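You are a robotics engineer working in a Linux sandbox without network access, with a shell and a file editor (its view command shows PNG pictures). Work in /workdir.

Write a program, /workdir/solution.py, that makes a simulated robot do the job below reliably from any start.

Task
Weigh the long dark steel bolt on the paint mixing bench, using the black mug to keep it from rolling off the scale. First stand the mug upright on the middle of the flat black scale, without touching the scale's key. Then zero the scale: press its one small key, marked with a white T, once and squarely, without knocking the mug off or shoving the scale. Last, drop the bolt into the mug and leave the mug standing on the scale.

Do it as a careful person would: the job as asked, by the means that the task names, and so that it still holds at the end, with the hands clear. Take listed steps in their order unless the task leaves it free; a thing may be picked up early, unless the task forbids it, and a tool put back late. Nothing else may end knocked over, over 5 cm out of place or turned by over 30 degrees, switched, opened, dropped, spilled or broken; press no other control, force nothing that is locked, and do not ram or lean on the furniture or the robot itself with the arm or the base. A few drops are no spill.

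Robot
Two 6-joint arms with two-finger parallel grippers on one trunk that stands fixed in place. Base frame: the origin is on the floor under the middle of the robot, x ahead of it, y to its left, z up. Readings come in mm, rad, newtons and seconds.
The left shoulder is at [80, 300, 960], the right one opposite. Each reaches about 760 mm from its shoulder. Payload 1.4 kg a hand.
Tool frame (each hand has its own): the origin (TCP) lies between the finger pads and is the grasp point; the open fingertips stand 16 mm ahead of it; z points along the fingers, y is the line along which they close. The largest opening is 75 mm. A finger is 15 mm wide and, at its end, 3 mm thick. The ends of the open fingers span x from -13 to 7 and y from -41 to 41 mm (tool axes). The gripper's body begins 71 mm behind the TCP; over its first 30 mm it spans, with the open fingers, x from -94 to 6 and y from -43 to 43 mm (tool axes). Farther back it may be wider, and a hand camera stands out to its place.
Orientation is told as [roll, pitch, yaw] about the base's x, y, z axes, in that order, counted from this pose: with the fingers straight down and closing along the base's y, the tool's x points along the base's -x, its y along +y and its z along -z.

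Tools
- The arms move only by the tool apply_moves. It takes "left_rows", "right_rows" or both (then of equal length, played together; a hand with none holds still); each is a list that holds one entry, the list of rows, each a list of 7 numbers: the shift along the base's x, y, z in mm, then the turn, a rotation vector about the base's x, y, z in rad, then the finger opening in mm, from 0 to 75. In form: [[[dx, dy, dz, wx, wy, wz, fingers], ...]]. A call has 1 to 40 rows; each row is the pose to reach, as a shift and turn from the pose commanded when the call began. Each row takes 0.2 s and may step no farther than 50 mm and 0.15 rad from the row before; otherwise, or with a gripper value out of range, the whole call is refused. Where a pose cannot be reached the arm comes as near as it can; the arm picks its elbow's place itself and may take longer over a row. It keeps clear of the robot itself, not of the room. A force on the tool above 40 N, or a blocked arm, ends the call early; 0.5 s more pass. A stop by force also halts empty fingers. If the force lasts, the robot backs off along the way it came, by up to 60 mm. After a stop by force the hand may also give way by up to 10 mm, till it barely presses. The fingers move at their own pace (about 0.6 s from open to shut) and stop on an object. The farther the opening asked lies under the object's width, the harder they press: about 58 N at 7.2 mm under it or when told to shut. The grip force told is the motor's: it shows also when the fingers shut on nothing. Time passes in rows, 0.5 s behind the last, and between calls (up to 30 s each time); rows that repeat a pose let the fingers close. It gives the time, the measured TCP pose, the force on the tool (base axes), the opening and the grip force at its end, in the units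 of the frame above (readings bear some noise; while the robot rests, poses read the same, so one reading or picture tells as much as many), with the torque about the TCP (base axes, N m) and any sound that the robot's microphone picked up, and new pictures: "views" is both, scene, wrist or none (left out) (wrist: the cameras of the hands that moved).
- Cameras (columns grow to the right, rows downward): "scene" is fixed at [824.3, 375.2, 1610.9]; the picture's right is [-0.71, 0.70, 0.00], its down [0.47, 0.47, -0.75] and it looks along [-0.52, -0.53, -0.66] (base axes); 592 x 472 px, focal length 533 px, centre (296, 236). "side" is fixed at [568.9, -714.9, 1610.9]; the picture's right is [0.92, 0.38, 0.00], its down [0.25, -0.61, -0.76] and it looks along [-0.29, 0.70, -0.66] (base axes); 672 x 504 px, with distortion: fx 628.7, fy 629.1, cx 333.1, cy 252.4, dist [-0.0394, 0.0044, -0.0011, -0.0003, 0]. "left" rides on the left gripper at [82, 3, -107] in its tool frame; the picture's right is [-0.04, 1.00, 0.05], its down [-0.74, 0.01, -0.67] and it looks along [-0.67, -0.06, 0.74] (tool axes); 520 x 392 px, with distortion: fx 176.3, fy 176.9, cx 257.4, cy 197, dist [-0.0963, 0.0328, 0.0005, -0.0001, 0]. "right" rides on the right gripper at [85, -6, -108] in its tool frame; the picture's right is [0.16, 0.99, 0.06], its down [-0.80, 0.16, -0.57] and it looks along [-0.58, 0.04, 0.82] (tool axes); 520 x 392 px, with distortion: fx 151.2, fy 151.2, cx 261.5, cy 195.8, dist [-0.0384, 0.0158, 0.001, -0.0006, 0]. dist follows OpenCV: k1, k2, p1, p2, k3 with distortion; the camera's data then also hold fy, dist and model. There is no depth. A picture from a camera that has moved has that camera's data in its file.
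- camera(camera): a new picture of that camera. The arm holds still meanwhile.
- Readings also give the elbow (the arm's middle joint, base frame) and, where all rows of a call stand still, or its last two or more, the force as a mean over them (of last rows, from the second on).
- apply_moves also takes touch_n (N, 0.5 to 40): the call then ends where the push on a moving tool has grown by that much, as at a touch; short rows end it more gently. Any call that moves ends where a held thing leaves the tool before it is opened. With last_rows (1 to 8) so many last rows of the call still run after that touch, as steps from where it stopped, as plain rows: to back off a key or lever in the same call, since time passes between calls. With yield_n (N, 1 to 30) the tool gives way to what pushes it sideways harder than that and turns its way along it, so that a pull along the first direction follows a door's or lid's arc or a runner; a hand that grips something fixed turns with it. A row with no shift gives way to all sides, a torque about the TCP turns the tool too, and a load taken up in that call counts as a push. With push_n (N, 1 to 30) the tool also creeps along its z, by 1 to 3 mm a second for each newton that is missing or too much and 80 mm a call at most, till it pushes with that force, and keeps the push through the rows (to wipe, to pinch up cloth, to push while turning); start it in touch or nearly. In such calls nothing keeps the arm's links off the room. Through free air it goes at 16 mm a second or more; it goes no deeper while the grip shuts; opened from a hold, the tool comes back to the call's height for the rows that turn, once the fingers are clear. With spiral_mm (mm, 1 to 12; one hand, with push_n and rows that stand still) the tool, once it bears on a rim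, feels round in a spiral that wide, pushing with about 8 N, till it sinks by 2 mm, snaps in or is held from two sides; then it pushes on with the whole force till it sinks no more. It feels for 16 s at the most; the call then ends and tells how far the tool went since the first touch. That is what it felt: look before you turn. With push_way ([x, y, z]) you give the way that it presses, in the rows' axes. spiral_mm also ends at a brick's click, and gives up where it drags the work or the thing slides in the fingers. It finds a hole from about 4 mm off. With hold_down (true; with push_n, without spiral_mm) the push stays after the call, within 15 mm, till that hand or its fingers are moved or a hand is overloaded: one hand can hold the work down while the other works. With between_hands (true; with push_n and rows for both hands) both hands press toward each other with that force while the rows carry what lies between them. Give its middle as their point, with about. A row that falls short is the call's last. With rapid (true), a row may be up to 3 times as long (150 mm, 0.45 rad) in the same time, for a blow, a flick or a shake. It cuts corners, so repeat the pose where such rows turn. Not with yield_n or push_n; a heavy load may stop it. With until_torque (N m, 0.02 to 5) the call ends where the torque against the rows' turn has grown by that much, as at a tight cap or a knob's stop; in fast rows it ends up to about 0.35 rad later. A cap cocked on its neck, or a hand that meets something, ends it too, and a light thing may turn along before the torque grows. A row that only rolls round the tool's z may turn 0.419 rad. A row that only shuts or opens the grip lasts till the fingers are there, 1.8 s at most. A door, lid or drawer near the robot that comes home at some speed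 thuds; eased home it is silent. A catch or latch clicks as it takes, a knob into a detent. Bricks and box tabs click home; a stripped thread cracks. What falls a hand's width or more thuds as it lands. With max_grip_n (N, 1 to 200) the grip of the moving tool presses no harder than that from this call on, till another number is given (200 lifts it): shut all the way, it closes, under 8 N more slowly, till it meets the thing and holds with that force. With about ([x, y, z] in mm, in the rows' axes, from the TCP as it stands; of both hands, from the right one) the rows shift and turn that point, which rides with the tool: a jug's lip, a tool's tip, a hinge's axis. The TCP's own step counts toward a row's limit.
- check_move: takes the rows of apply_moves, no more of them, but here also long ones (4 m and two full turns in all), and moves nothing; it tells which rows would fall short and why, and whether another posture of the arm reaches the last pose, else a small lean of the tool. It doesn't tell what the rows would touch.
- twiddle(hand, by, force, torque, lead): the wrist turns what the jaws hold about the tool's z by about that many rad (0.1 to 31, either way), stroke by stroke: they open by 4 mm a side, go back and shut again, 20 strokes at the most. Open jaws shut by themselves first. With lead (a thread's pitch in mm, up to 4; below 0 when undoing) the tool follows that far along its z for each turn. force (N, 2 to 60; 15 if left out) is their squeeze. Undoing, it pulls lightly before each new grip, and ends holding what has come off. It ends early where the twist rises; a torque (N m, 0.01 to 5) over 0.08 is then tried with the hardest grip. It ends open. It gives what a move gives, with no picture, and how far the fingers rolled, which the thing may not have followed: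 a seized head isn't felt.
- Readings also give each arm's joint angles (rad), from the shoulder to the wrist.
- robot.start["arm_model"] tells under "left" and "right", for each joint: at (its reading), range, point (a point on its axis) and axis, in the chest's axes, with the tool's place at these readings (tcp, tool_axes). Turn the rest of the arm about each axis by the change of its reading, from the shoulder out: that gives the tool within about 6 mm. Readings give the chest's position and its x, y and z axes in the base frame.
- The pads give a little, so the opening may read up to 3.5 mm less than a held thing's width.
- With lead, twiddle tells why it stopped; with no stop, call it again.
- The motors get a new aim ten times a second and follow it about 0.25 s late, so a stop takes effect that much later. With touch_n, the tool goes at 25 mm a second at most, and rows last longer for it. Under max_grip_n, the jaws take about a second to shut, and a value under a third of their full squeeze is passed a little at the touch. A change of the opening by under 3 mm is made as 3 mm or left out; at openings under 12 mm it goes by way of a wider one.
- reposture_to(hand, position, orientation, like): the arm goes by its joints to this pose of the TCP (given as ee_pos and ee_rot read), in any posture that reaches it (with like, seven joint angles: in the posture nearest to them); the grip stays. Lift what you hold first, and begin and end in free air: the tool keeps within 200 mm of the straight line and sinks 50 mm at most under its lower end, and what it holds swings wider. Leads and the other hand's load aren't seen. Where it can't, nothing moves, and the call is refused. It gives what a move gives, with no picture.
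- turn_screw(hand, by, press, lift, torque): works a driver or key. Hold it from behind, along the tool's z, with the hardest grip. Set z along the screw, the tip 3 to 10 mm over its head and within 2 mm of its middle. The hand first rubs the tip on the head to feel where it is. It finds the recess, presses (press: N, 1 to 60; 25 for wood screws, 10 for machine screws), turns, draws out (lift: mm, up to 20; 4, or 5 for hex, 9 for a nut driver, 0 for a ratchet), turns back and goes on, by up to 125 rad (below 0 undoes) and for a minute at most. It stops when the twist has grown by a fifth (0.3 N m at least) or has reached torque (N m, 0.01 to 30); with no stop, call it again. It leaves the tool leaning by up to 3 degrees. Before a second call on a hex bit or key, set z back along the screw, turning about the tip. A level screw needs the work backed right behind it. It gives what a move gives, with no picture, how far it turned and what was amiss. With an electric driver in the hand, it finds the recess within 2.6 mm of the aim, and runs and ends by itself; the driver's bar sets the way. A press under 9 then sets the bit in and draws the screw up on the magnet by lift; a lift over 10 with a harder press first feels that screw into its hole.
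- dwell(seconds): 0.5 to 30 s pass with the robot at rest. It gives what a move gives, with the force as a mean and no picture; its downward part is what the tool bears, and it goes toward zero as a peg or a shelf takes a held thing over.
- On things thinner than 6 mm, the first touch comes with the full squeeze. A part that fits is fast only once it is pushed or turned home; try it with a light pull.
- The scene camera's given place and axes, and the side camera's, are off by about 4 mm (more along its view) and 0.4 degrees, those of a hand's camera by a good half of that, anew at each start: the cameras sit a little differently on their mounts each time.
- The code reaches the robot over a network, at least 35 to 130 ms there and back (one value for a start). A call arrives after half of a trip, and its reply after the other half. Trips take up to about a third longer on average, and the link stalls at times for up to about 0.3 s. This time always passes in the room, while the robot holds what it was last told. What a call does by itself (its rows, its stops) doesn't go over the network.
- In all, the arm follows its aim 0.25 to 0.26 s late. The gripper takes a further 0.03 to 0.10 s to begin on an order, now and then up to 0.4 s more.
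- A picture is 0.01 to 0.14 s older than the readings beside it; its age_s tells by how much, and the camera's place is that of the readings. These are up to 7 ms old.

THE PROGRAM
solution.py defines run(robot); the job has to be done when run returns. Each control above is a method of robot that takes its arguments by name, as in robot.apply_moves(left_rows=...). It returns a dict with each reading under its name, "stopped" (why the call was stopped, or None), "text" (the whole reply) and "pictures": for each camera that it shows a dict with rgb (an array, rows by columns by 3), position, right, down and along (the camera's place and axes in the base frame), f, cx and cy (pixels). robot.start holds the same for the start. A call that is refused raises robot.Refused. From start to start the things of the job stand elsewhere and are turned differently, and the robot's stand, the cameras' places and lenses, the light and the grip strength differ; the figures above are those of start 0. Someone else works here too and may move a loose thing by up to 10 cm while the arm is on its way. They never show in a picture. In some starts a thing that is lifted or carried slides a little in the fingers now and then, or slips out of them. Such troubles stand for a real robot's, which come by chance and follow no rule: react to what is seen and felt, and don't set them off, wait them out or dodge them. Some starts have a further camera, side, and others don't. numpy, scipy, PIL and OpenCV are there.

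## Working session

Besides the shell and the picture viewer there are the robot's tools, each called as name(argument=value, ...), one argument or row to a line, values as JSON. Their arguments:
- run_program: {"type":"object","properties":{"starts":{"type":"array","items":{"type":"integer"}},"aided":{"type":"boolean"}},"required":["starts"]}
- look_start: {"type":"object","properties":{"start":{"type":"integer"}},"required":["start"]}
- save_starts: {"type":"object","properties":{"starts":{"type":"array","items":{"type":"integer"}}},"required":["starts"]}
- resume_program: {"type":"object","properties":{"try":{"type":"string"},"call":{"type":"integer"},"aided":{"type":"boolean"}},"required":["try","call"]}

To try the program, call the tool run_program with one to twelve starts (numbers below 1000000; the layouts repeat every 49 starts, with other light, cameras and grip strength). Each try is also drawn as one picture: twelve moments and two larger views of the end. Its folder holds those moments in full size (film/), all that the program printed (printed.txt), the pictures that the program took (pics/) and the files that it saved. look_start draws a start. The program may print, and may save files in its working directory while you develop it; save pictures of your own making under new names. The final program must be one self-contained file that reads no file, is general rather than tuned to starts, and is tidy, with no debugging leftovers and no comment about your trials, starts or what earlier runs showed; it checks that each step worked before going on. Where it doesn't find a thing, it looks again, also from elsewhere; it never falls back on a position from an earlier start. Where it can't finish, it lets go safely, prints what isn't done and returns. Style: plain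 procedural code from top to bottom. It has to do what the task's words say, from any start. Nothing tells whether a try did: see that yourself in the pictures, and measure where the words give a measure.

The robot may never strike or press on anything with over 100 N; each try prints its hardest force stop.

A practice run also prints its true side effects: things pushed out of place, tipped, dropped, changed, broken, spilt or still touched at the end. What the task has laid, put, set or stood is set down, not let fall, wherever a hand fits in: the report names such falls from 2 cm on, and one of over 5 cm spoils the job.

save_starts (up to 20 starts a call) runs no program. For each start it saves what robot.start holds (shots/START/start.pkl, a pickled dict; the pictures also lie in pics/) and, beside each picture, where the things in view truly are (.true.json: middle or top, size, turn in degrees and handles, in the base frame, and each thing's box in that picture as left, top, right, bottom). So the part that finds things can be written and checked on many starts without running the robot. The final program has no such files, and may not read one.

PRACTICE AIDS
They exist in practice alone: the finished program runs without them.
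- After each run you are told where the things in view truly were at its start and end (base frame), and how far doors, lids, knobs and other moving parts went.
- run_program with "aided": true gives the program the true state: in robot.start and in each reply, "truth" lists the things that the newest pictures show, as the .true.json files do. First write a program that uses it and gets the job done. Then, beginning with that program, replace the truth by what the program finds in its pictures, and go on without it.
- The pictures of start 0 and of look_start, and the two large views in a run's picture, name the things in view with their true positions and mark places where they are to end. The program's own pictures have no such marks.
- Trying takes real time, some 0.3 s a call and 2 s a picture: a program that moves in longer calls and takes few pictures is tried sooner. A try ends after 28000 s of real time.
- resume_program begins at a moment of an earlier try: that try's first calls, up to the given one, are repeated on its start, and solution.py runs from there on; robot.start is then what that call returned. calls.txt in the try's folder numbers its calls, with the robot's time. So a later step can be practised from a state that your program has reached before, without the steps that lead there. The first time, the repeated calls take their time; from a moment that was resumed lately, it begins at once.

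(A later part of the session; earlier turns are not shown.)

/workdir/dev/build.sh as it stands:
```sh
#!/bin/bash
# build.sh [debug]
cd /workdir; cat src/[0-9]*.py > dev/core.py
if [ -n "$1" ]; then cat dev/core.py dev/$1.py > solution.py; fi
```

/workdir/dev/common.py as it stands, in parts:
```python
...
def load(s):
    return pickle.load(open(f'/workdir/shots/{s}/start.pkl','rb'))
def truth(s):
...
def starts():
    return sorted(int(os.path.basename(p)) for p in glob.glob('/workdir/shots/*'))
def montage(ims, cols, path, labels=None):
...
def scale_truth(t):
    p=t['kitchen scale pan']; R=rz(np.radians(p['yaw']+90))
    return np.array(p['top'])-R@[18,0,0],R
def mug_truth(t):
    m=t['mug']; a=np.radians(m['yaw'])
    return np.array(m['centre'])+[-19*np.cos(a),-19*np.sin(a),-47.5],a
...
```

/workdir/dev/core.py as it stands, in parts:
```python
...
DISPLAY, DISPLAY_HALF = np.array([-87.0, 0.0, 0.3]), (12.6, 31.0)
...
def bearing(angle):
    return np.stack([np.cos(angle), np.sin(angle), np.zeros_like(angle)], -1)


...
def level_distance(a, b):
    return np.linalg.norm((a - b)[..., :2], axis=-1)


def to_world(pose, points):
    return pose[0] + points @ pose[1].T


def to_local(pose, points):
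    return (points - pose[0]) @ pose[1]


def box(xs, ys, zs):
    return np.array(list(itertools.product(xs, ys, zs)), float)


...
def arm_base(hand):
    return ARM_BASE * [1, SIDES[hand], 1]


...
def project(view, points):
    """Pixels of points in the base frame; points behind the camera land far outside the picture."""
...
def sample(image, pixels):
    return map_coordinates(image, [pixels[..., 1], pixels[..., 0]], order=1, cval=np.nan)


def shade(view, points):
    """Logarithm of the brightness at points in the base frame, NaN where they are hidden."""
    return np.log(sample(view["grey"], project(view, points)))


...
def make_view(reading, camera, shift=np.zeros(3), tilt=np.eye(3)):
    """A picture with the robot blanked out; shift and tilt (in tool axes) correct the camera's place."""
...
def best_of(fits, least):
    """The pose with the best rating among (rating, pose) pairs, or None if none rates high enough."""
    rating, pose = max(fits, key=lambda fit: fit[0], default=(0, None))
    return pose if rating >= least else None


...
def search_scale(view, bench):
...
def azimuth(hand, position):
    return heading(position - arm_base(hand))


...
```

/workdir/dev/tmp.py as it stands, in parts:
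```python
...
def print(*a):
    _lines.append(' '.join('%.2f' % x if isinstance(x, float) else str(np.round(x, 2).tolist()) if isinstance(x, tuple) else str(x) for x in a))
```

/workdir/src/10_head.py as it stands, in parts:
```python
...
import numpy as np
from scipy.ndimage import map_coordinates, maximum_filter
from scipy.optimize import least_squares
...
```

```bash
cd /workdir && cat src/50_task.py; cat dev/dbg.py; cat dev/tr.sh; cat dev/pics.py; cat dev/common.py
```

```text
# ---------------------------------------------------------------- finding things

def fixed_views(job):
    for camera in job.fixed:
        yield look(job, camera)


def all_views(job):
    """Pictures of the bench from more and more places: fixed cameras, with the arms elsewhere, and the hands."""
    yield from fixed_views(job)
    for outward in (10 * DEG, 50 * DEG, -20 * DEG):
        for hand in SIDES:
            park(job, hand, outward)
        yield from fixed_views(job)
    for hand, side in SIDES.items():
        if job.scale is not None:
            calibrate(job, hand)
        for x, y in ((480, 40), (640, 40), (640, 280), (480, 280)):
            yield lookout(job, hand, np.array([x, side * y, BENCH_Z]))
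        park(job, hand)


def first_found(views, search):
    return next((pose for pose in map(search, views) if pose is not None), None)


def find(job, name, search):
    pose = first_found(all_views(job), search)
    if pose is None:
        raise Trouble(f"the {name} is not to be seen")
    return pose


def find_scale(job):
    position, rotation = find(job, "scale", lambda view: search_scale(view, BENCH_Z))
    job.scale = np.r_[position[:2], BENCH_Z + SCALE_HEIGHT], turn(heading(rotation[:, 0]) * Z)


def calibrate(job, hand):
    """Measure, once, how a hand truly lies against its readings, from its picture of the scale."""
    if hand in job.calibrated:
        return
    job.calibrated.add(hand)
    for back in (150, 190, 120, 230):
        view = lookout(job, hand, job.scale[0], back)
        seen = search_scale(view, BENCH_Z)
        if seen is not None and level_distance(seen[0], job.scale[0]) < 60:
            position, rotation = tool_pose(job, hand)
            fix = job.scale[1] @ seen[1].T
            job.tilt[hand] = job.tilt[hand] @ rotation.T @ fix @ rotation
            job.shift[hand] += job.scale[0] - (position + fix @ (seen[0] - position))
            print("CAL", hand, job.shift[hand], turn_vector(job.tilt[hand]) / DEG, rate_scale(view, seen))  #D
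            return
        park(job, hand)
        job.scale = first_found(fixed_views(job), lambda view: search_scale(view, BENCH_Z)) or job.scale
    raise Trouble(f"the {hand} hand's camera does not see the scale")


def follow_scale(view, scale):
    """The scale close to where it was, in a hand's picture, or None."""
    pose = fit_outline(view, scale_outline, scale, (5, 5, 5, 0.015, 0.015, 0.02), (10, 6, 4, 2))
    print("SCALE", pose[0], turn_vector(pose[1]) / DEG, rate_scale(view, pose))  #D
    return pose if rate_scale(view, pose) > 0.6 else None


def with_handle(job, view, rim):
    """An upright mug's pose, turned to where the pictures of it at this place show its handle."""
    if level_distance(rim, job.handle_place) > 25:
        job.handle_votes *= 0.25
    job.handle_place = rim
    job.handle_votes += handle_evidence(view, (rim, np.eye(3)))
    smooth = sum(np.roll(job.handle_votes, shift) * (4 - abs(shift)) for shift in range(-3, 4))
    return rim, turn(np.argmax(smooth) * 5 * DEG * Z)


def over_scale(job, point, border=0.0):
    return np.all(np.abs(to_local(job.scale, point)[:2]) < np.add(SCALE_HALF, border))


def standing_mug(job, view):
    """The mug, standing on the bench or on the scale, or None."""
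    for raised_by in (0, SCALE_HEIGHT):
        mug = search_mug(view, BENCH_Z + raised_by)
        if mug is not None and over_scale(job, mug[0]) == bool(raised_by):
            return with_handle(job, view, mug[0])
    return None


def follow_mug(job, view, mug):
    """The standing mug in a hand's picture: close to where it was, else anywhere, else None."""
    spread = (8, 8, 6, 0.015, 0.015, 1e-4)
    poses = [fit_outline(view, mug_outline, mug, spread, reaches) for reaches in ((20, 12, 7, 4, 2), (7, 4, 2))]
    pose = best_of([(rate_mug(view, pose), pose) for pose in poses], 0.62)
    print("MUG", [(np.round(p[0], 1).tolist(), round(float(rate_mug(view, p)), 2)) for p in poses])  #D
    return standing_mug(job, view) if pose is None else with_handle(job, view, pose[0])


def lying_bolt_in(job, view, mug, near=None, radius=0.0):
    return search_bolt(without(view, scale_parts(job.scale) + mug_parts(mug)), BENCH_Z, near, radius)


# ---------------------------------------------------------------- the mug

def is_holding(job, hand):
    return job.opening[hand] == 0 and width(job, hand) > 0.8


def in_hand(job, hand, pose):
    tool = tool_pose(job, hand)
    return to_local(tool, pose[0]), tool[1].T @ pose[1]


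def carried(job, hand, held):
    tool = tool_pose(job, hand)
    return to_world(tool, held[0]), tool[1] @ held[1]


def mug_goal(job):
    return to_world(job.scale, PAN) + MUG_HEIGHT * Z


def mug_at_fingers(job, hand, held):
    """The mug's pose in the hand as the hand's camera shows it, or None."""
    view = look(job, hand)
    poses = [fit_outline(view, mug_outline, carried(job, hand, held), (4, 4, 4, 0.05, 0.05, 1e-4), reaches)
             for reaches in ((25, 14, 8, 4, 2), (8, 4, 2))]
    pose = best_of([(support(view, mug_outline, pose)[0], pose) for pose in poses], 0.45)
    print("HELD", [(np.round(p[0], 1).tolist(), np.round(p[1][:2, 2] / DEG, 1).tolist(), round(float(support(view, mug_outline, p)[0]), 2)) for p in poses], pose and in_hand(job, hand, pose)[0])  #D
    return pose and in_hand(job, hand, pose)


def take_mug(job, hand, mug):
    """Grip the mug by its wall; gives the plan and the mug's pose in the hand, or None."""
    job.opening[hand] = MUG_OPENING
    for _ in range(4):
        plan = plan_mug(job, hand, mug, mug_goal(job))
        print("PLAN mug", plan.cost, plan.pitch / DEG, plan.side, plan.take_yaw / DEG, plan.put_yaw / DEG, "handle", heading(mug[1][:, 0]) / DEG)  #D
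        planned = mug
        for back, up in ((25, 80), (5, 52)):
            position, rotation = rim_grasp(mug[0], plan.take_yaw, plan.pitch, plan.side)
            arrive(job, hand, (position + up * Z - back * bearing(plan.take_yaw), rotation), 8)
            mug = follow_mug(job, look(job, hand), mug)
            if mug is None:
                return None
            if level_distance(mug[0], planned[0]) > 20 or mug[1][:, 0] @ planned[1][:, 0] < 0.85:
                break
        else:
            position, _ = rim_grasp(mug[0], plan.take_yaw, plan.pitch, plan.side)
            move_to(job, hand, (position + 38 * Z, rotation), 60)
            held = lower(job, hand, position) == "there" and mug_at_fingers(job, hand, in_hand(job, hand, mug))
            if held and level_distance(carried(job, hand, held)[0], mug[0]) < 10:
                set_fingers(job, hand, 0)
                if is_holding(job, hand) and width(job, hand) < 20:
                    return plan, held
            let_go(job, hand)
            return None
    return None


def let_go(job, hand):
    """Open the fingers and draw them up out of the mug."""
    set_fingers(job, hand, MUG_OPENING)
    rotation = tool_pose(job, hand)[1]
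    move_by(job, hand, 40 * Z - 12 * rotation[:, 2] * [1, 1, 0])
    move_by(job, hand, 25 * Z - 25 * rotation[:, 2] * [1, 1, 0])


def carry_mug(job, hand, plan, held):
    """Carry the mug low over the scale's middle and set it down; ends early if it slips out."""
    lift(job, hand, mug_goal(job)[2] + 16 - carried(job, hand, held)[0][2])
    if not is_holding(job, hand):
        return
    held = mug_at_fingers(job, hand, held) or held
    rotation = hand_rotation(plan.put_yaw, plan.pitch)
    for up, speed in ((20, 120), (12, 40)):
        move_to(job, hand, (mug_goal(job) + (up - MUG_HEIGHT) * Z - rotation @ to_world(held, -MUG_HEIGHT * Z), rotation), speed, True)
        if not is_holding(job, hand):
            return
        held = mug_at_fingers(job, hand, held) or held
    print("SET", lower(job, hand, mug_goal(job) - MUG_HEIGHT * Z - rotation @ to_world(held, -MUG_HEIGHT * Z), 20), carried(job, hand, held)[0] - mug_goal(job))


def stand_mug_on_scale(job):
    hand = "right"
    mug = None
    for _ in range(7):
        if mug is None:
            mug = find(job, "mug", lambda view: standing_mug(job, view))
        mug = follow_mug(job, lookout(job, hand, mug[0], 50), mug)
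        if mug is None:
            continue
        if level_distance(mug[0], mug_goal(job)) < 14:
            return mug
        taken = take_mug(job, hand, mug)
        mug = None
        if taken:
            carry_mug(job, hand, *taken)
            rim, rotation = carried(job, hand, taken[1])
            mug = np.r_[rim[:2], BENCH_Z + MUG_HEIGHT + SCALE_HEIGHT * over_scale(job, rim)], turn(heading(rotation[:, 0]) * Z)
            let_go(job, hand)
    raise Trouble("the mug could not be gripped and carried")


# ---------------------------------------------------------------- the key

def zero_scale(job, mug):
    hand = "right"
    job.opening[hand] = 0
    key = to_world(job.scale, KEY)
    rotation = plan_press(job, hand, key, mug)
    print("PLAN press", Rotation.from_matrix(rotation @ FINGERS_DOWN).as_euler("ZXY") / DEG)  #D
    tip = rotation @ (FINGERTIP + 3 * X)
    travel(job, hand, (key + 40 * Z - tip, rotation))
    scale = job.scale
    for up in (24, 16):
        scale = follow_scale(without(look(job, hand), mug_parts(mug)), scale)
        key = to_world(scale, KEY)
        move_to(job, hand, (key + up * Z - tip, rotation), 40)
    print("PRESS", lower(job, hand, key - tip, 12), tool_pose(job, hand)[0] + tip - key)
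    look(job, hand)
    move_by(job, hand, -4 * Z)
    lift(job, hand, 30)
    look(job, hand)
    job.robot.dwell(seconds=2)
    look(job, hand)


# ---------------------------------------------------------------- the bolt

def take_bolt(job, hand, bolt, grasp, mug):
    job.opening[hand] = BOLT_OPENING
    for up in (45, 22):
        position, rotation = bolt_grasp(bolt, *grasp)
        (travel if up > 40 else arrive)(job, hand, (position + up * Z, rotation))
        seen = lying_bolt_in(job, look(job, hand), mug, bolt[0], 40)
        print("BOLT", seen and seen[0], seen and heading(seen[1][:, 2]) / DEG)  #D
        if seen is None or level_distance(seen[0], bolt[0]) > 20 or seen[1][:, 2] @ bolt[1][:, 2] < 0.94:
            return None
        bolt = seen
    position, rotation = bolt_grasp(bolt, *grasp)
    move_to(job, hand, (position + 18 * Z, rotation), 40)
    print("DOWN", lower(job, hand, position, 15), tool_pose(job, hand)[0] - position)
    look(job, hand)
    set_fingers(job, hand, 0)
    held = to_local((position, rotation), bolt[0]), rotation.T @ bolt[1]
    lift(job, hand, 25)
    look(job, hand)
    return held if is_holding(job, hand) else None


def put_bolt_in_mug(job, mug):
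    for _ in range(5):
        for hand in SIDES:
            park(job, hand)
        views = list(fixed_views(job))
        obstacles = np.vstack([red_obstacles(views), mug_columns(mug)])
        bolt = first_found(views, lambda view: lying_bolt_in(job, view, mug)) or find(job, "bolt", lambda view: lying_bolt_in(job, view, mug))
        hand = min(SIDES, key=lambda hand: plan_bolt(job, hand, bolt, mug, obstacles)[0])
        bolt = lying_bolt_in(job, lookout(job, hand, bolt[0], 50), mug, bolt[0], 120)
        if bolt is None:
            continue
        cost, grasp = plan_bolt(job, hand, bolt, mug, obstacles)
        print("PLAN bolt", hand, bolt[0], cost, np.array(grasp) / [DEG, DEG, DEG, 1])  #D
        held = take_bolt(job, hand, bolt, grasp, mug)
        if held is None:
            continue
        for back, up in ((30, 30), (0, 14)):
            (position, rotation), cost = plan_release(job, hand, mug, held)
            lowest = to_world((position, rotation), to_world(held, np.vstack(bolt_parts())))[:, 2].min()
            print("PLAN release", cost, Rotation.from_matrix(rotation @ FINGERS_DOWN).as_euler("ZXY") / DEG, lowest - mug[0][2])  #D
            hover = position + (mug[0][2] + up - lowest) * Z - back * bearing(azimuth(hand, position)), rotation
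            (travel if back else arrive)(job, hand, hover)
            view = without(look(job, hand), [to_world(carried(job, hand, held), part) for part in bolt_parts()], 4)
            mug = follow_mug(job, view, mug) or mug
        if not is_holding(job, hand):
            continue
        (position, rotation), cost = plan_release(job, hand, mug, held)
        move_to(job, hand, (np.r_[position[:2], tool_pose(job, hand)[0][2] - 5], rotation), 40)
        print("IN", lower(job, hand, position), tool_pose(job, hand)[0] - position)
        look(job, hand)
        look(job, "scene")
        set_fingers(job, hand, RELEASE_OPENING)
        lift(job, hand, 40)
        lookout(job, hand, mug[0], 110)
        park(job, hand)
        look(job, "scene")
        return


def run(robot):
    job = SimpleNamespace(robot=robot, reading=robot.start, scale=None, calibrated=set(),
                          handle_votes=np.zeros(72), handle_place=np.zeros(3),
                          fixed=[camera for camera in robot.start["pictures"] if camera not in SIDES],
                          shift={camera: np.zeros(3) for camera in robot.start["pictures"]},
                          tilt={hand: np.eye(3) for hand in SIDES}, opening={hand: 40.0 for hand in SIDES})
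    for hand in SIDES:
        park(job, hand)
    find_scale(job)
    calibrate(job, "left")
    park(job, "left")
    calibrate(job, "right")
    mug = stand_mug_on_scale(job)
    zero_scale(job, mug)
    put_bolt_in_mug(job, mug)


import pickle as _pickle, traceback as _tb, builtins as _bi
np.set_printoptions(suppress=True, precision=1, linewidth=200)
_run = run
class _Spy:
    def __init__(s, r):
        s.r = r; s.start = r.start; s.Refused = r.Refused; s.log = [('start', {}, r.start)]; s.last = r.start
    def __getattr__(s, name):
        def call(**kw):
            try:
                out = getattr(s.r, name)(**kw)
            except s.Refused as e:
                print('REFUSED', name, e); raise
            s.log.append((name, kw, out)); n = len(s.log) - 1
            if name == 'apply_moves':
                h = 'left' if 'left_rows' in kw else 'right'; rows = kw[h + '_rows'][0]
                extra = [k + ':' + str(v) for k, v in out.items() if 'reach' in k or 'sound' in k or 'heard' in k]
                print(' #%d t%.0f' % (n, out['time']), h[0], len(rows), 'cmd', np.array(rows[-1][:3]), 'got', np.array(out[h + '_ee_pos']) - s.last[h + '_ee_pos'],
                      'at', np.array(out[h + '_ee_pos']), 'F', np.array(out[h + '_force']), 'g', rows[-1][6], out[h + '_gripper_width'], out['stopped'] or '', *extra)
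                s.last = out
            else:
                print(' #%d' % n, name, *kw.values())
            return out
        return call
def run(robot):
    spy = _Spy(robot)
    try:
        _run(spy)
    except Exception:
        print('CRASH', _tb.format_exc())
    _pickle.dump(spy.log, open('log.pkl', 'wb'))
    open('trace.txt', 'w').write('\n'.join(_lines) + '\n')
    for l in _lines:
        if l.startswith(('CRASH', 'Not done', 'REFUSED')): _bi.print(l[-600:])
_lines = []
def print(*a):
    _lines.append(' '.join('%.2f' % x if isinstance(x, float) else str(np.round(x, 2).tolist()) if isinstance(x, tuple) else str(x) for x in a))
#!/bin/bash
# tr.sh RUN [all]: compact trace
for r in $1; do f=$(ls -d /workdir/runs/${r}_*); echo "== $f"
if [ -z "$2" ]; then grep -E '^[A-Z]|stopped|heard|reach|^  ' $f/trace.txt; else sed -n "/^ #$2 /,/^ #$3 /p" $f/trace.txt; fi | sed 's/  */ /g; s/\[ /[/g' | cut -c1-${W:-260}; done
from common import *
import sys
L=pickle.load(open(glob.glob('/workdir/runs/'+sys.argv[1]+'*')[-1]+'/log.pkl','rb'))
k=float(sys.argv[2]); ims=[];lab=[]
for a in sys.argv[3:]:
    a,_,z=a.partition('z')
    for n,p in L[int(a)][2]['pictures'].items():
        im=p['rgb']
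        if z: 
            z=float(z); h,w=im.shape[:2]; im=im[int(h/2-h/2/z):int(h/2+h/2/z),int(w/2-w/2/z):int(w/2+w/2/z)]
        ims.append((255*(cv2.resize(im,(int(520*k),int(392*k)),interpolation=cv2.INTER_CUBIC if z else cv2.INTER_AREA)/255.)**.8).astype(np.uint8)); lab.append(a)
montage(ims,min(len(ims),int(1700/(520*k))),'/workdir/view/a.png',lab)
import pickle, json, glob, os, numpy as np, cv2
def load(s):
    return pickle.load(open(f'/workdir/shots/{s}/start.pkl','rb'))
def truth(s):
    out={}
    allt=[]
    for f in sorted(glob.glob(f'/workdir/shots/{s}/pics/*.true.json')):
        for t in json.load(open(f))['things']:
            out.setdefault(t['name'],t)
            key=(t['name'],tuple(t.get('centre',t.get('top'))))
            if key not in [k for k,_ in allt]: allt.append((key,t))
    out['_all']=[t for _,t in allt]
    return out
def starts():
    return sorted(int(os.path.basename(p)) for p in glob.glob('/workdir/shots/*'))
def montage(ims, cols, path, labels=None):
    h=max(i.shape[0] for i in ims); w=max(i.shape[1] for i in ims)
    rows=(len(ims)+cols-1)//cols
    M=np.zeros((rows*h,cols*w,3),np.uint8)
    for k,i in enumerate(ims):
        if i.ndim==2: i=np.dstack([i]*3)
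        i=np.ascontiguousarray(i).copy()
        if labels is not None: cv2.putText(i,str(labels[k]),(5,20),0,0.6,(255,255,0),2)
        M[k//cols*h:k//cols*h+i.shape[0],k%cols*w:k%cols*w+i.shape[1]]=i
    cv2.imwrite(path,M[...,::-1])
from scipy.spatial.transform import Rotation as Rot
np.set_printoptions(suppress=True,precision=2,linewidth=200)
R0=np.diag([-1.,1,-1])
def toolR(rot): return Rot.from_euler('xyz',rot).as_matrix()@R0
def proj(p,X):
    X=np.atleast_2d(np.asarray(X,float))
    R=np.array([p['right'],p['down'],p['along']])
    c=(X-p['position'])@R.T
    x=c[:,0]/c[:,2]; y=c[:,1]/c[:,2]
    k1,k2,p1,p2,k3=p.get('dist',[0]*5)
    r=x*x+y*y; g=1+k1*r+k2*r*r+k3*r**3
    xd=x*g+2*p1*x*y+p2*(r+2*x*x); yd=y*g+p1*(r+2*y*y)+2*p2*x*y
    return np.c_[xd*p['f']+p['cx'],yd*p.get('fy',p['f'])+p['cy']]
def crop(im,c,r,k,gamma=1.0):
    M=np.array([[k,0,-k*(c[0]-r)],[0,k,-k*(c[1]-r)]],float)
    o=cv2.warpAffine(im,M,(int(2*r*k),int(2*r*k)),flags=cv2.INTER_CUBIC)
    if gamma!=1: o=(255*(o/255.)**gamma).astype(np.uint8)
    return o
def rz(a):
    return np.array([[np.cos(a),-np.sin(a),0],[np.sin(a),np.cos(a),0],[0,0,1]])
def scale_truth(t):
    p=t['kitchen scale pan']; R=rz(np.radians(p['yaw']+90))
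    return np.array(p['top'])-R@[18,0,0],R
def mug_truth(t):
    m=t['mug']; a=np.radians(m['yaw'])
    return np.array(m['centre'])+[-19*np.cos(a),-19*np.sin(a),-47.5],a
def rect(p,o,ax,ay,xs,ys):
    X,Y=np.meshgrid(xs,ys)
    P=o+X.reshape(-1,1)*ax+Y.reshape(-1,1)*ay
    u=proj(p,P).astype(np.float32).reshape(*X.shape,2)
    return cv2.remap(p['rgb'],u[...,0],u[...,1],cv2.INTER_CUBIC)
def show(c,v,centre,r,size,outs=(),gamma=.8):
    u=c.project(v,np.array(centre,float)); k=size/(2*r)
    im=v['rgb'].copy(); m=np.isnan(v['grey']); im[m]=im[m]*[1,.8,.8]+[30,0,0]
    o=np.ascontiguousarray(crop(np.clip(im,0,255).astype(np.uint8),u,r,k,gamma))
    for ol,pose in outs:
        e,_=c.find_edges(v,ol,pose,3)
        for q,f in zip(c.project(v,c.to_world(pose,e['points'])),e['found']&(abs(e['miss'])<1.5)):
            cv2.circle(o,tuple(np.round((q-u+r)*k).astype(int)),1,(0,255,0) if f else (255,0,255),-1)
    return o
```

```bash
cd /workdir && dev/tr.sh 006; ls runs/006*; ls runs/006*/film; cd dev && python3 pics.py 006 1.05 61 72 75 77 82 85 87 131 139
```

```text
== /workdir/runs/006_start19
CAL left [-12.1 14. -9.1] [-1. 1.3 0.1] 0.85
CAL right [-10.6 0.7 -9.4] [1.3 1.5 -2.2] 0.86
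MUG [([533.1, -254.3, 974.4], 0.87), ([533.0, -254.3, 974.6], 0.86)]
PLAN mug 45.46 44.00 -1 5.51 27.42 handle 65.00
MUG [([533.6, -248.5, 979.9], 0.0), ([531.0, -250.8, 974.5], 0.0)]
PLAN mug 45.46 44.00 -1 8.72 27.42 handle 60.00
MUG [([569.3, -219.3, 980.0], 0.89), ([569.3, -219.4, 980.0], 0.89)]
MUG [([568.4, -219.9, 980.6], 0.89), ([568.5, -219.9, 980.6], 0.89)]
HELD [([566.3, -220.2, 982.9], [-1.4, 1.3], 0.76), ([566.4, -220.1, 982.9], [-1.5, 1.3], 0.76)] [-7.3 34.8 -13.2]
 #32 t44 r 2 cmd [0. 0. 20.6] got [9.9 -0.4 32.7] at [586.5 -256.6 1015.7] F [0. 0.6 0.9] g 0.00 0.00 stopped in row 2 (right hand): the held thing left the tool; the commanded pose is now the measured one
MUG [([562.3, -234.4, 976.0], 0.85), ([562.3, -234.3, 975.9], 0.88)]
PLAN mug 45.46 44.00 -1 7.46 27.42 handle 60.00
MUG [([560.4, -237.0, 980.9], 0.87), ([560.4, -237.1, 981.0], 0.87)]
MUG [([559.5, -237.5, 980.6], 0.84), ([559.4, -237.5, 980.6], 0.87)]
HELD [([557.5, -236.5, 982.7], [-0.4, 2.1], 0.84), ([557.3, -236.6, 982.8], [-0.5, 2.1], 0.86)] [-8.7 36.4 -14.2]
HELD [([551.0, -237.5, 1007.0], [2.3, 2.5], 0.85), ([551.1, -237.5, 1007.0], [2.3, 2.6], 0.85)] [-10. 35.9 -12.9]
HELD [([511.5, 41.4, 1009.4], [-2.1, 2.5], 0.86), ([511.5, 41.4, 1009.4], [-2.0, 2.5], 0.86)] [-10.2 36.6 -12.6]
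HELD [([509.5, 48.4, 1003.8], [-1.8, 1.9], 0.86), ([509.5, 48.4, 1003.7], [-1.7, 1.9], 0.86)] [-10. 36.6 -11.9]
SET touch [-0.4 5.6 10.5]
MUG [([515.8, 51.4, 998.9], 0.79), ([516.2, 51.7, 998.7], 0.79)]
PLAN press [-31.1 6. 0. ]
SCALE [496.6 45.1 898.9] [1.5 1.1 3.2] 0.91
SCALE [496.6 45.5 898.1] [2. 1.2 3.3] 0.90
 #81 t96 r 1 cmd [-0.3 0. -2.5] got [-0.1 -0.1 -3.2] at [425.9 -17.7 928.1] F [7.9 4.1 3.5] g 0.00 0.00 heard:click
PRESS click [0.5 -0.1 1.9]
PLAN bolt left [402.8 258.6 888.3] -4.07 [180. 10. 0. -16.]
BOLT [404.3 259.5 888.3] -72.25
BOLT [405.5 260.9 888.3] -71.30
DOWN touch [0.8 0.1 0.3]
PLAN release -9.05 [-28.6 0. -65. ] -47.01
MUG [([514.5, 54.2, 1001.8], 0.79), ([514.5, 54.1, 1001.7], 0.76)]
PLAN release -9.05 [-28.4 0. -65. ] -47.01
MUG [([513.6, 55.6, 1002.7], 0.8), ([513.6, 55.6, 1002.7], 0.8)]
IN there [0.1 -0.4 1.3]
calls.txt
film
film.png
log.pkl
pics
printed.txt
solution.py
trace.txt
00_0s.png
01_18s.png
02_28s.png
03_45s.png
04_56s.png
05_76s.png
06_88s.png
07_112s.png
08_125s.png
09_152s.png
10_167s.png
11_180s.png
```

View /workdir/view/a.png

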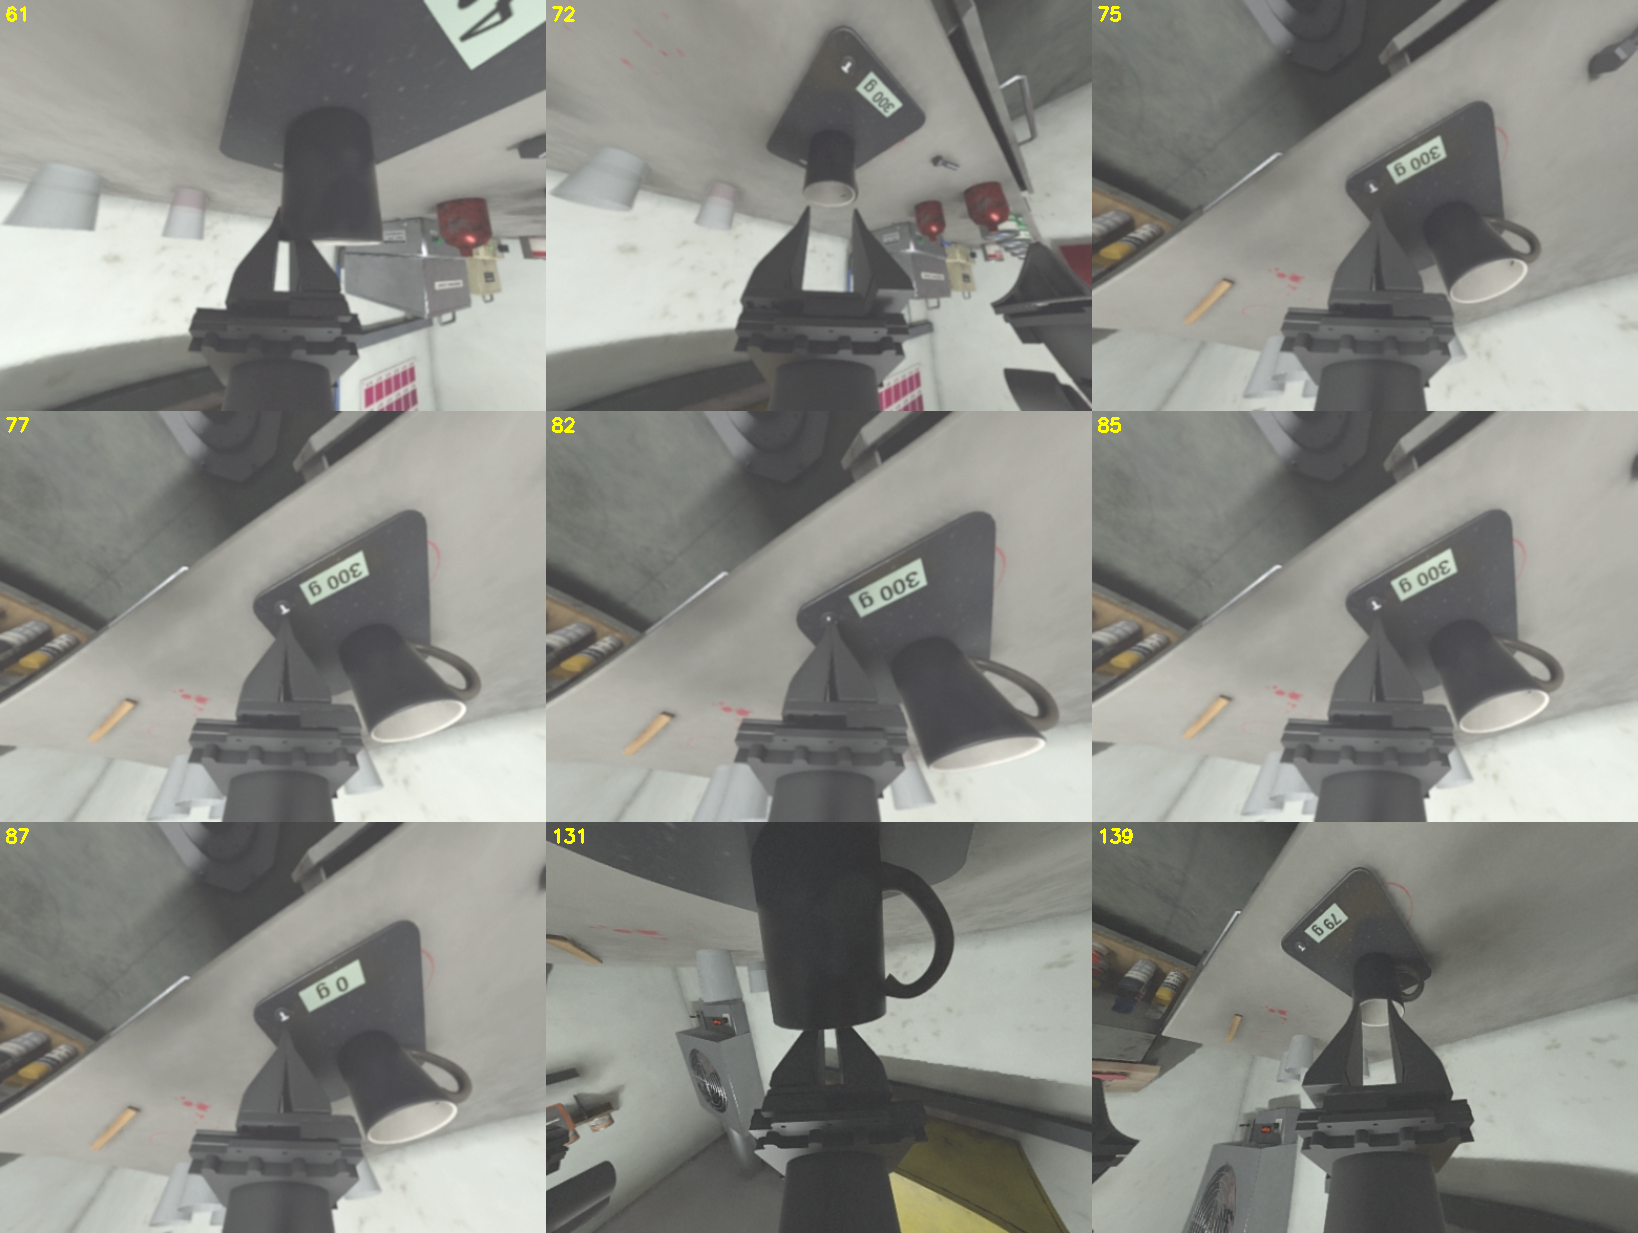

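View /workdir/runs/006_start19/film.png

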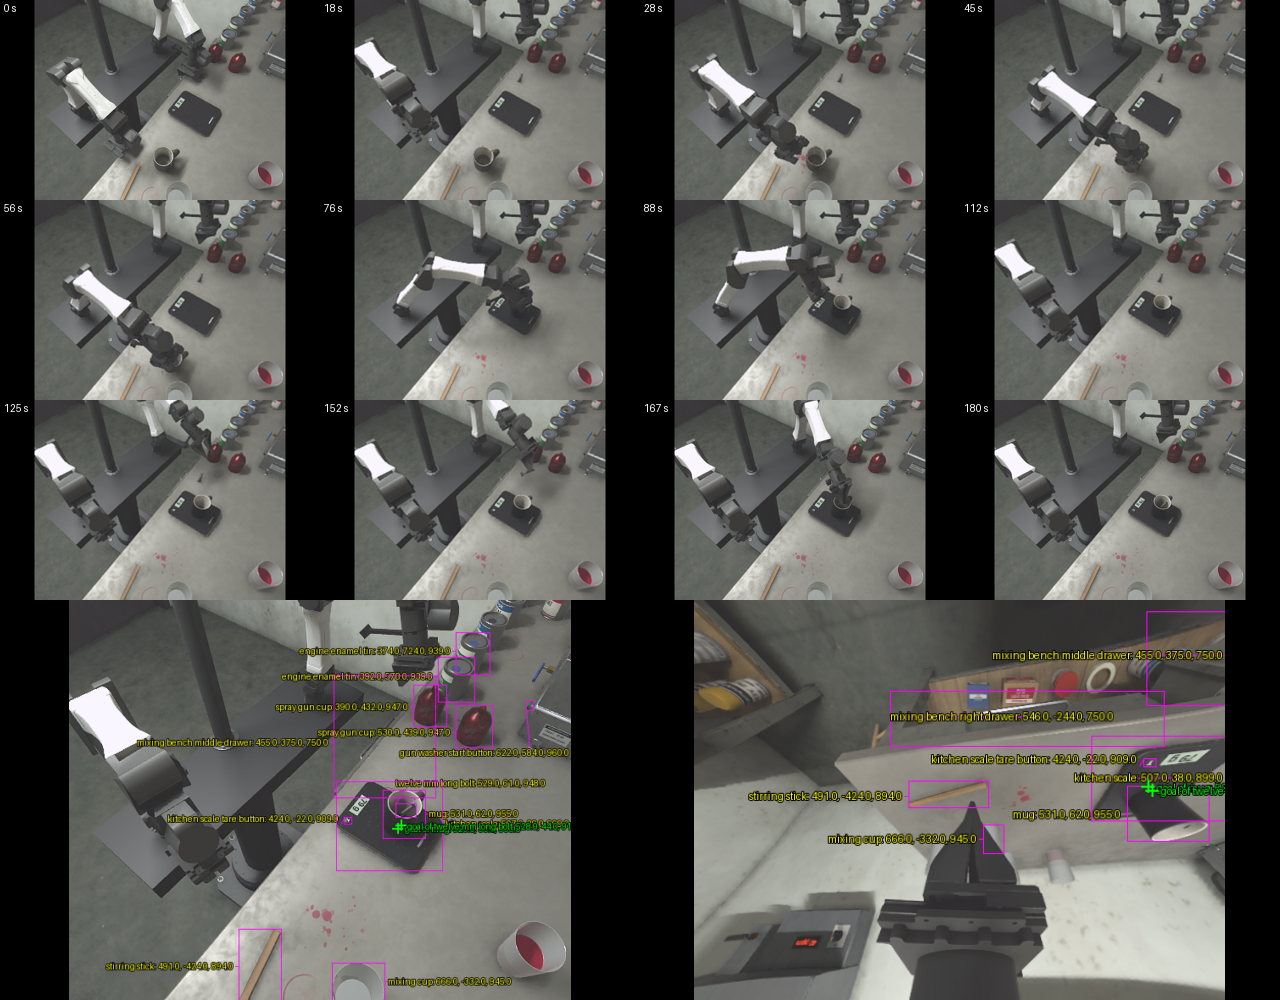

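```bash
cd /workdir && W=170 dev/tr.sh 006 52 90; cat dev/track.py
```

```text
== /workdir/runs/006_start19
 #52 t62 r 1 cmd [-0. 0. -2.5] got [-0.9 -0.1 -3.6] at [576.1 -272.9 975.9] F [1.9 0.1 1.2] g 38.00 38.10 
 #53 camera right
HELD [([557.5, -236.5, 982.7], [-0.4, 2.1], 0.84), ([557.3, -236.6, 982.8], [-0.5, 2.1], 0.86)] [-8.7 36.4 -14.2]
 #54 t64 r 3 cmd [0. 0. 0.] got [0.7 0.7 -0.2] at [576.8 -272.2 975.7] F [-0.3 0. 1.5] g 0.00 8.10 
 #55 t65 r 3 cmd [0. 0. 26.4] got [-11.1 -1.6 8.2] at [565.7 -273.8 983.9] F [-7.1 0.1 -5.1] g 0.00 8.10 
 #56 t66 r 2 cmd [0. 0. 18.2] got [1.4 0.1 16.3] at [567.1 -273.7 1000.2] F [-7.6 -0.1 -7.1] g 0.00 8.10 
 #57 camera right
HELD [([551.0, -237.5, 1007.0], [2.3, 2.5], 0.85), ([551.1, -237.5, 1007.0], [2.3, 2.6], 0.85)] [-10. 35.9 -12.9]
 #58 t71 r 20 cmd [-29.9 289.9 6. ] got [-26.9 282.3 3. ] at [540.2 8.6 1003.2] F [-8.1 -4.5 -6.3] g 0.00 8.10 
 #59 camera right
HELD [([511.5, 41.4, 1009.4], [-2.1, 2.5], 0.86), ([511.5, 41.4, 1009.4], [-2.0, 2.5], 0.86)] [-10.2 36.6 -12.6]
 #60 t72 r 4 cmd [-3.4 7. -5. ] got [-2.5 7. -5.4] at [537.7 15.6 997.8] F [1.6 1.7 -1.5] g 0.00 8.10 
 #61 camera right
HELD [([509.5, 48.4, 1003.8], [-1.8, 1.9], 0.86), ([509.5, 48.4, 1003.7], [-1.7, 1.9], 0.86)] [-10. 36.6 -11.9]
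 #62 t73 r 1 cmd [-0.5 -0.1 -3.7] got [1.6 1.9 -0.3] at [539.3 17.5 997.5] F [4.9 3.4 1.1] g 0.00 8.10 
 #63 t74 r 1 cmd [-0. -0. -2.5] got [-0.3 0.1 0. ] at [539. 17.6 997.5] F [6. 3.3 3.3] g 0.00 8.10 
 #64 t75 r 1 cmd [-0. -0. -2.5] got [0.3 0.2 -0.3] at [539.3 17.8 997.2] F [4.8 2.9 0.7] g 0.00 8.10 
 #65 t76 r 1 cmd [-0. -0. -2.5] got [0.4 0.6 -0.1] at [539.7 18.4 997.1] F [5.7 2.5 3.4] g 0.00 8.10 
 #66 t76 r 1 cmd [-0. -0. -2.5] got [0.6 0.5 0.5] at [540.3 18.9 997.6] F [9.2 6.2 4.7] g 0.00 8.10 
 #67 t77 r 1 cmd [-0. -0. -2.5] got [-0.2 -0.2 -0.3] at [540.1 18.7 997.3] F [5.1 3. 4.1] g 0.00 8.10 
SET touch [-0.4 5.6 10.5]
 #68 t78 r 3 cmd [0. 0. 0.] got [3.2 2.5 2.8] at [543.3 21.2 1000.1] F [3.1 1.3 1.5] g 38.00 38.10 
 #69 t80 r 4 cmd [-7.8 -4.1 40. ] got [-6.3 -2.9 31.3] at [537. 18.3 1031.4] F [-1.3 -2.4 -4. ] g 38.00 38.10 
 #70 t81 r 3 cmd [-16.2 -8.5 25. ] got [-14.3 -8. 25.4] at [522.7 10.3 1056.8] F [8.6 5.1 1.7] g 38.00 38.10 
 #71 t83 r 7 cmd [-73.4 -16.1 17.6] got [-74.7 -17.6 26.4] at [448. -7.3 1083.2] F [2.7 0. 1. ] g 38.00 38.10 
 #72 camera right
MUG [([515.8, 51.4, 998.9], 0.79), ([516.2, 51.7, 998.7], 0.79)]
PLAN press [-31.1 6. 0. ]
 #73 t88 r 23 cmd [-23. -10.5 -8.8] got [-24.7 -7. -12.9] at [423.3 -14.3 1070.3] F [5.9 4.1 4. ] g 0.00 0.00 
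 #74 t90 r 7 cmd [1.7 -3.5 -104. ] got [0.3 -3.9 -94.2] at [423.6 -18.2 976.1] F [-0.1 -0.5 0.1] g 0.00 0.00 
 #75 camera right
SCALE [496.6 45.1 898.9] [1.5 1.1 3.2] 0.91
 #76 t92 r 6 cmd [1.7 0.4 -24.8] got [1.7 -0.2 -26.3] at [425.3 -18.4 949.8] F [-8.5 -5.9 -4. ] g 0.00 0.00 
 #77 camera right
SCALE [496.6 45.5 898.1] [2. 1.2 3.3] 0.90
 #78 t94 r 3 cmd [0.1 0.8 -7.6] got [0.9 0.6 -9.8] at [426.2 -17.8 940. ] F [2.2 0.3 0.7] g 0.00 0.00 
 #79 t94 r 1 cmd [-0.4 0.1 -4.6] got [0.1 0.1 -5.3] at [426.3 -17.7 934.7] F [7.2 4.4 2.2] g 0.00 0.00 
 #80 t95 r 1 cmd [-0.4 0.1 -2.8] got [-0.3 0.1 -3.4] at [426. -17.6 931.3] F [4.3 2. 1.7] g 0.00 0.00 
 #81 t96 r 1 cmd [-0.3 0. -2.5] got [-0.1 -0.1 -3.2] at [425.9 -17.7 928.1] F [7.9 4.1 3.5] g 0.00 0.00 heard:click
PRESS click [0.5 -0.1 1.9]
 #82 camera right
 #83 t97 r 1 cmd [-0. -0. -4.] got [0.2 -0.1 -1.1] at [426.1 -17.8 927. ] F [4.9 3.2 3.9] g 0.00 0.00 
 #84 t98 r 3 cmd [0. 0. 30.] got [-1.1 -0.7 30.6] at [425. -18.5 957.6] F [-5.1 -2.8 -2.4] g 0.00 0.00 
 #85 camera right
 #86 dwell 2
 #87 camera right
 #88 t102 l 2 cmd [-4. 4.1 1.3] got [-2.2 3.7 0.1] at [330. 330.8 1072.9] F [-0.1 -0.6 -0.7] g 40.00 39.90 
 #89 t104 r 7 cmd [0. -0. 116.8] got [1.6 1.4 107.4] at [426.5 -17. 1065. ] F [8.8 7.3 5.4] g 0.00 0.00 
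 #90 t112 r 38 cmd [-99.9 -328.9 9.4] got [-98.5 -328.8 15.1] at [328. -345.8 1080.1] F [2.8 0.1 -0.4] g 0.00 0.00 
from common import *
import sys, core as c
from scipy.optimize import least_squares
def fk(m,q,chest):
    p=np.array(m['tcp'],float); R=np.array(m['tool_axes']).T
    for j in range(6,-1,-1):
        a=np.array(m['axis'][j],float)
        if not a.any(): continue
        Q=Rot.from_rotvec(a/np.linalg.norm(a)*(q[j]-m['at'][j])).as_matrix(); o=np.array(m['point'][j])
        p=o+Q@(p-o); R=Q@R
    return p+chest,R
def ik(m,q,p,R,chest):
    def f(x):
        a,b=fk(m,x,chest); return np.r_[a-p,300*Rot.from_matrix(b@R.T).as_rotvec(),(x-q)*.01]
    r=least_squares(f,q); return r.x
if __name__=='__main__':
  L=pickle.load(open(sys.argv[1]+'/log.pkl','rb')); a,b=int(sys.argv[2]),int(sys.argv[3])
  st=L[0][2]; cmd={h:c.read_pose(st,h) for h in c.SIDES}
  for i,(n,kw,o) in enumerate(L):
    if n!='apply_moves': continue
    h='left' if 'left_rows' in kw else 'right'; r=np.array(kw[h+'_rows'][0][-1])
    cmd[h]=(cmd[h][0]+r[:3],c.turn(r[3:6])@cmd[h][1])
    if not a<=i<=b: continue
    p,R=c.read_pose(o,h); q=np.array(o[h+'_joint angles']); m=st['arm_model'][h]
    qc=ik(m,q,*cmd[h],st['chest position']); qm=ik(m,q,p,R,st['chest position'])
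    nx=L[i+1][2] if i+1<len(L) and L[i+1][0]!='apply_moves' else {}
    print(i,h[0],'err',(p-cmd[h][0]).round(1),'dq mrad',(1000*(qm-qc))[[0,1,3,4,5,6]].round().astype(int),'q',q[[1,3,4]],'mg %.0f'%c.reach_margin(h,*cmd[h]),'drift',(np.array(nx[h+'_ee_pos'])-p).round(1) if h+'_ee_pos' in nx else '')
```

```bash
cd /workdir/dev && cat > t_path.py <<'E'
from common import *
import core as c
rows=[]
for s in starts():
    t=truth(s)
    try: sc=scale_truth(t); m,a=mug_truth(t)
    except KeyError: continue
    goal=c.to_world(sc,c.PAN); way=c.to_world(sc,np.array([15,-145,0.]))
    def arc(a,b):
        B=c.arm_base('right'); sh=np.linspace(0,1,30)
        az=np.interp(sh,[0,1],[c.azimuth('right',a),c.azimuth('right',b)]); r=np.interp(sh,[0,1],[c.level_distance(a,B),c.level_distance(b,B)])
        return B+r[:,None]*c.bearing(az)
    out=[]
    for P in (arc(m,goal),np.vstack([arc(m,way),arc(way,goal)])):
        best=(999,'')
        for o in t['_all']:
            if o['name'] in('mug',) or 'scale' in o['name'] or 'bench' in o['name'] or 'centre' not in o or 'bolt' in o['name']: continue
            sz=o['size']
            if o['centre'][2]+sz[2]/2<m[2]+25: continue
            d=c.level_distance(P,np.array(o['centre'])).min()-max(sz[:2])/2
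            best=min(best,(round(d),o['name'][:10]))
        out+=[best,round(c.level_distance(P,c.to_world(sc,c.KEY)).min())]
    rows.append((s,c.to_local(sc,m)[:2].round().tolist(),*out))
for r in sorted(rows,key=lambda r:min(r[2][0],r[4][0]))[:10]: print(*r)
print(sorted(r[3] for r in rows)[:15], sorted(r[5] for r in rows)[:8])
E
python3 t_path.py
cat > t_disp.py <<'E'
from common import *
import core as c, sys
c.print=lambda *a:None
L=pickle.load(open(glob.glob('/workdir/runs/006*')[-1]+'/log.pkl','rb'))
rd=L[0][2]; ims=[];lab=[]
for i,(n,kw,o) in enumerate(L):
    rd={**rd,**o}
    if n=='camera':
        v=c.make_view(rd,kw['camera']); p=c.search_scale(v,888)
        if p is None: continue
        g=c.box(np.arange(14,-14,-.25),np.arange(34,-34,-.25),(0,)).reshape(112,272,3)
        im=np.nan_to_num(c.sample(v['grey'],c.project(v,c.to_world(p,c.DISPLAY+g))))
        ims.append(np.clip(im,0,255).astype(np.uint8)); lab.append('%d%s'%(i,kw['camera'][:2]))
montage(ims,6,'/workdir/view/a.png',lab)
E
python3 t_disp.py
```

```text
Traceback (most recent call last):
  File "/workdir/dev/t_path.py", line 18, in <module>
    sz=o['size']
       ~^^^^^^^^
KeyError: 'size'
```

View /workdir/view/a.png

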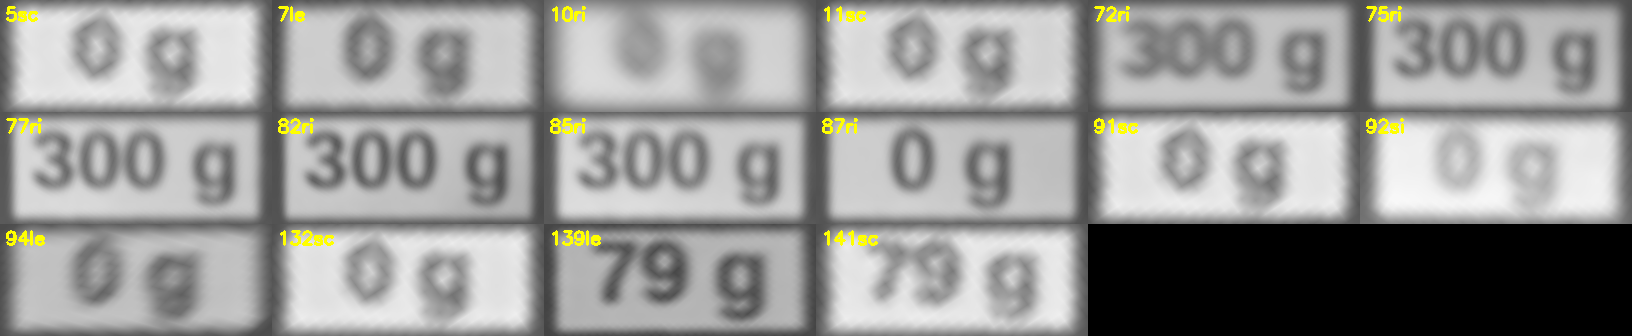

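```bash
cd /workdir && cat >> src/35_search.py <<'E'
def display_digits(view, scale):
    """How many digits stand before the "g" on the display, or None if it cannot be read."""
    across = np.arange(-26.0, 26.1)
    glass = box(np.arange(-4, 7), -across, (0,)).reshape(-1, len(across), 3)
    ink = -shade(view, to_world(scale, DISPLAY + glass)).mean(0)
    if not np.ptp(ink) > 0.04:
        return None
    layouts = {digits: (np.abs(across) < half) & (np.abs(across - space) > 4)
               for digits, half, space in ((1, 15, -1), (2, 21, 5), (3, 25, 10.5))}
    return best_of([(np.corrcoef(ink, layout)[0, 1], digits) for digits, layout in layouts.items()], 0.5)


E
dev/build.sh; cd dev; python3 - <<'E'
from common import *
print([ (o['name'],{k:v for k,v in o.items() if k not in('name','box')}) for o in truth(19)['_all'] if 'cup' in o['name']][:2])
E
cat > t_disp.py <<'E'
from common import *
import core as c, sys
from multiprocessing import Pool
c.print=lambda *a:None
bo=c.best_of
def spy(f,l):
    global last; last=[round(float(x[0]),2) for x in f]; return bo(f,l)
c.best_of=spy
L=pickle.load(open(glob.glob('/workdir/runs/006*')[-1]+'/log.pkl','rb'))
rd=L[0][2]
for i,(n,kw,o) in enumerate(L):
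    rd={**rd,**o}
    if n=='camera':
        v=c.make_view(rd,kw['camera']); p=c.search_scale(v,888)
        if p is not None: print(i,c.display_digits(v,p),last,end='; ')
def f(s):
    st=load(s); out=[]
    for n in ('scene','side'):
        v=c.make_view(st,n); p=c.search_scale(v,880)
        if p is not None: out.append((s,n,c.display_digits(v,p),last))
    return out
R=sum(Pool(4).map(f,starts()),[])
print(); print(len(R),[r for r in R if r[2]!=1 or r[3][0]<.75])
E
nproc; python3 t_disp.py
```

```text
[('spray gun cup', {'centre': [390.0, 432.0, 947.0], 'size': [78.0, 78.0, 115.0], 'yaw': -99.0, 'tilt': 0, 'foot_top_z': [890.0, 1005.0]}), ('spray gun cup', {'centre': [530.0, 439.0, 947.0], 'size': [78.0, 78.0, 115.0], 'yaw': -100.0, 'tilt': 0, 'foot_top_z': [890.0, 1005.0]})]
2
5 1 [0.88, 0.23, -0.23]; 7 1 [0.88, 0.27, -0.19]; 10 1 [0.9, 0.3, -0.29]; 11 1 [0.88, 0.22, -0.25]; 72 3 [-0.28, 0.2, 0.8]; 75 3 [-0.2, 0.14, 0.72]; 77 3 [-0.17, 0.14, 0.66]; 82 3 [-0.17, 0.12, 0.61]; 85 3 [-0.19, 0.12, 0.67]; 87 1 [0.83, 0.2, -0.24]; 91 1 [0.88, 0.22, -0.25]; 92 1 [0.88, 0.27, -0.27]; 94 1 [0.88, 0.27, -0.27]; 132 1 [0.88, 0.22, -0.24]; 139 2 [-0.03, 0.74, 0.11]; 141 2 [0.02, 0.76, 0.12]; 
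79 [(20, 'side', None, [0.93, 0.0, 0.0]), (32, 'side', None, [0.72, 0.0, 0.0])]
```

```bash
cd /workdir && python3 - <<'E'
import re
p='src/35_search.py'; s=open(p).read()
s=s.replace("ink = -shade(view, to_world(scale, DISPLAY + glass)).mean(0)","ink = gaussian_filter1d(-shade(view, to_world(scale, DISPLAY + glass)).mean(0), 1.5)")
open(p,'w').write(s)
p='src/10_head.py'; s=open(p).read()
s=s.replace("import map_coordinates","import gaussian_filter1d, map_coordinates")
open(p,'w').write(s)
E
dev/build.sh; cd dev; sed -i "s/or 'centre' not in o/or 'centre' not in o or 'size' not in o/" t_path.py; python3 t_path.py
```

```text
9 [50.0, -359.0] (79, 'mixing cup') 114 (83, 'mixing cup') 105
35 [63.0, -208.0] (88, 'mixing cup') 115 (88, 'mixing cup') 107
27 [70.0, -236.0] (98, 'mixing cup') 115 (98, 'mixing cup') 106
36 [33.0, -183.0] (101, 'mixing cup') 112 (101, 'mixing cup') 106
19 [16.0, -294.0] (104, 'mixing cup') 112 (104, 'mixing cup') 106
24 [81.0, -216.0] (114, 'mixing cup') 115 (114, 'mixing cup') 106
31 [61.0, -191.0] (122, 'mixing cup') 115 (122, 'mixing cup') 107
26 [74.0, -156.0] (126, 'mixing cup') 115 (126, 'mixing cup') 106
33 [7.0, -190.0] (134, 'mixing cup') 107 (134, 'mixing cup') 107
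17 [68.0, -332.0] (147, 'mixing cup') 115 (147, 'mixing cup') 105
[70, 80, 82, 87, 88, 89, 90, 90, 90, 93, 93, 94, 96, 96, 97] [105, 105, 105, 105, 105, 105, 106, 106]
```

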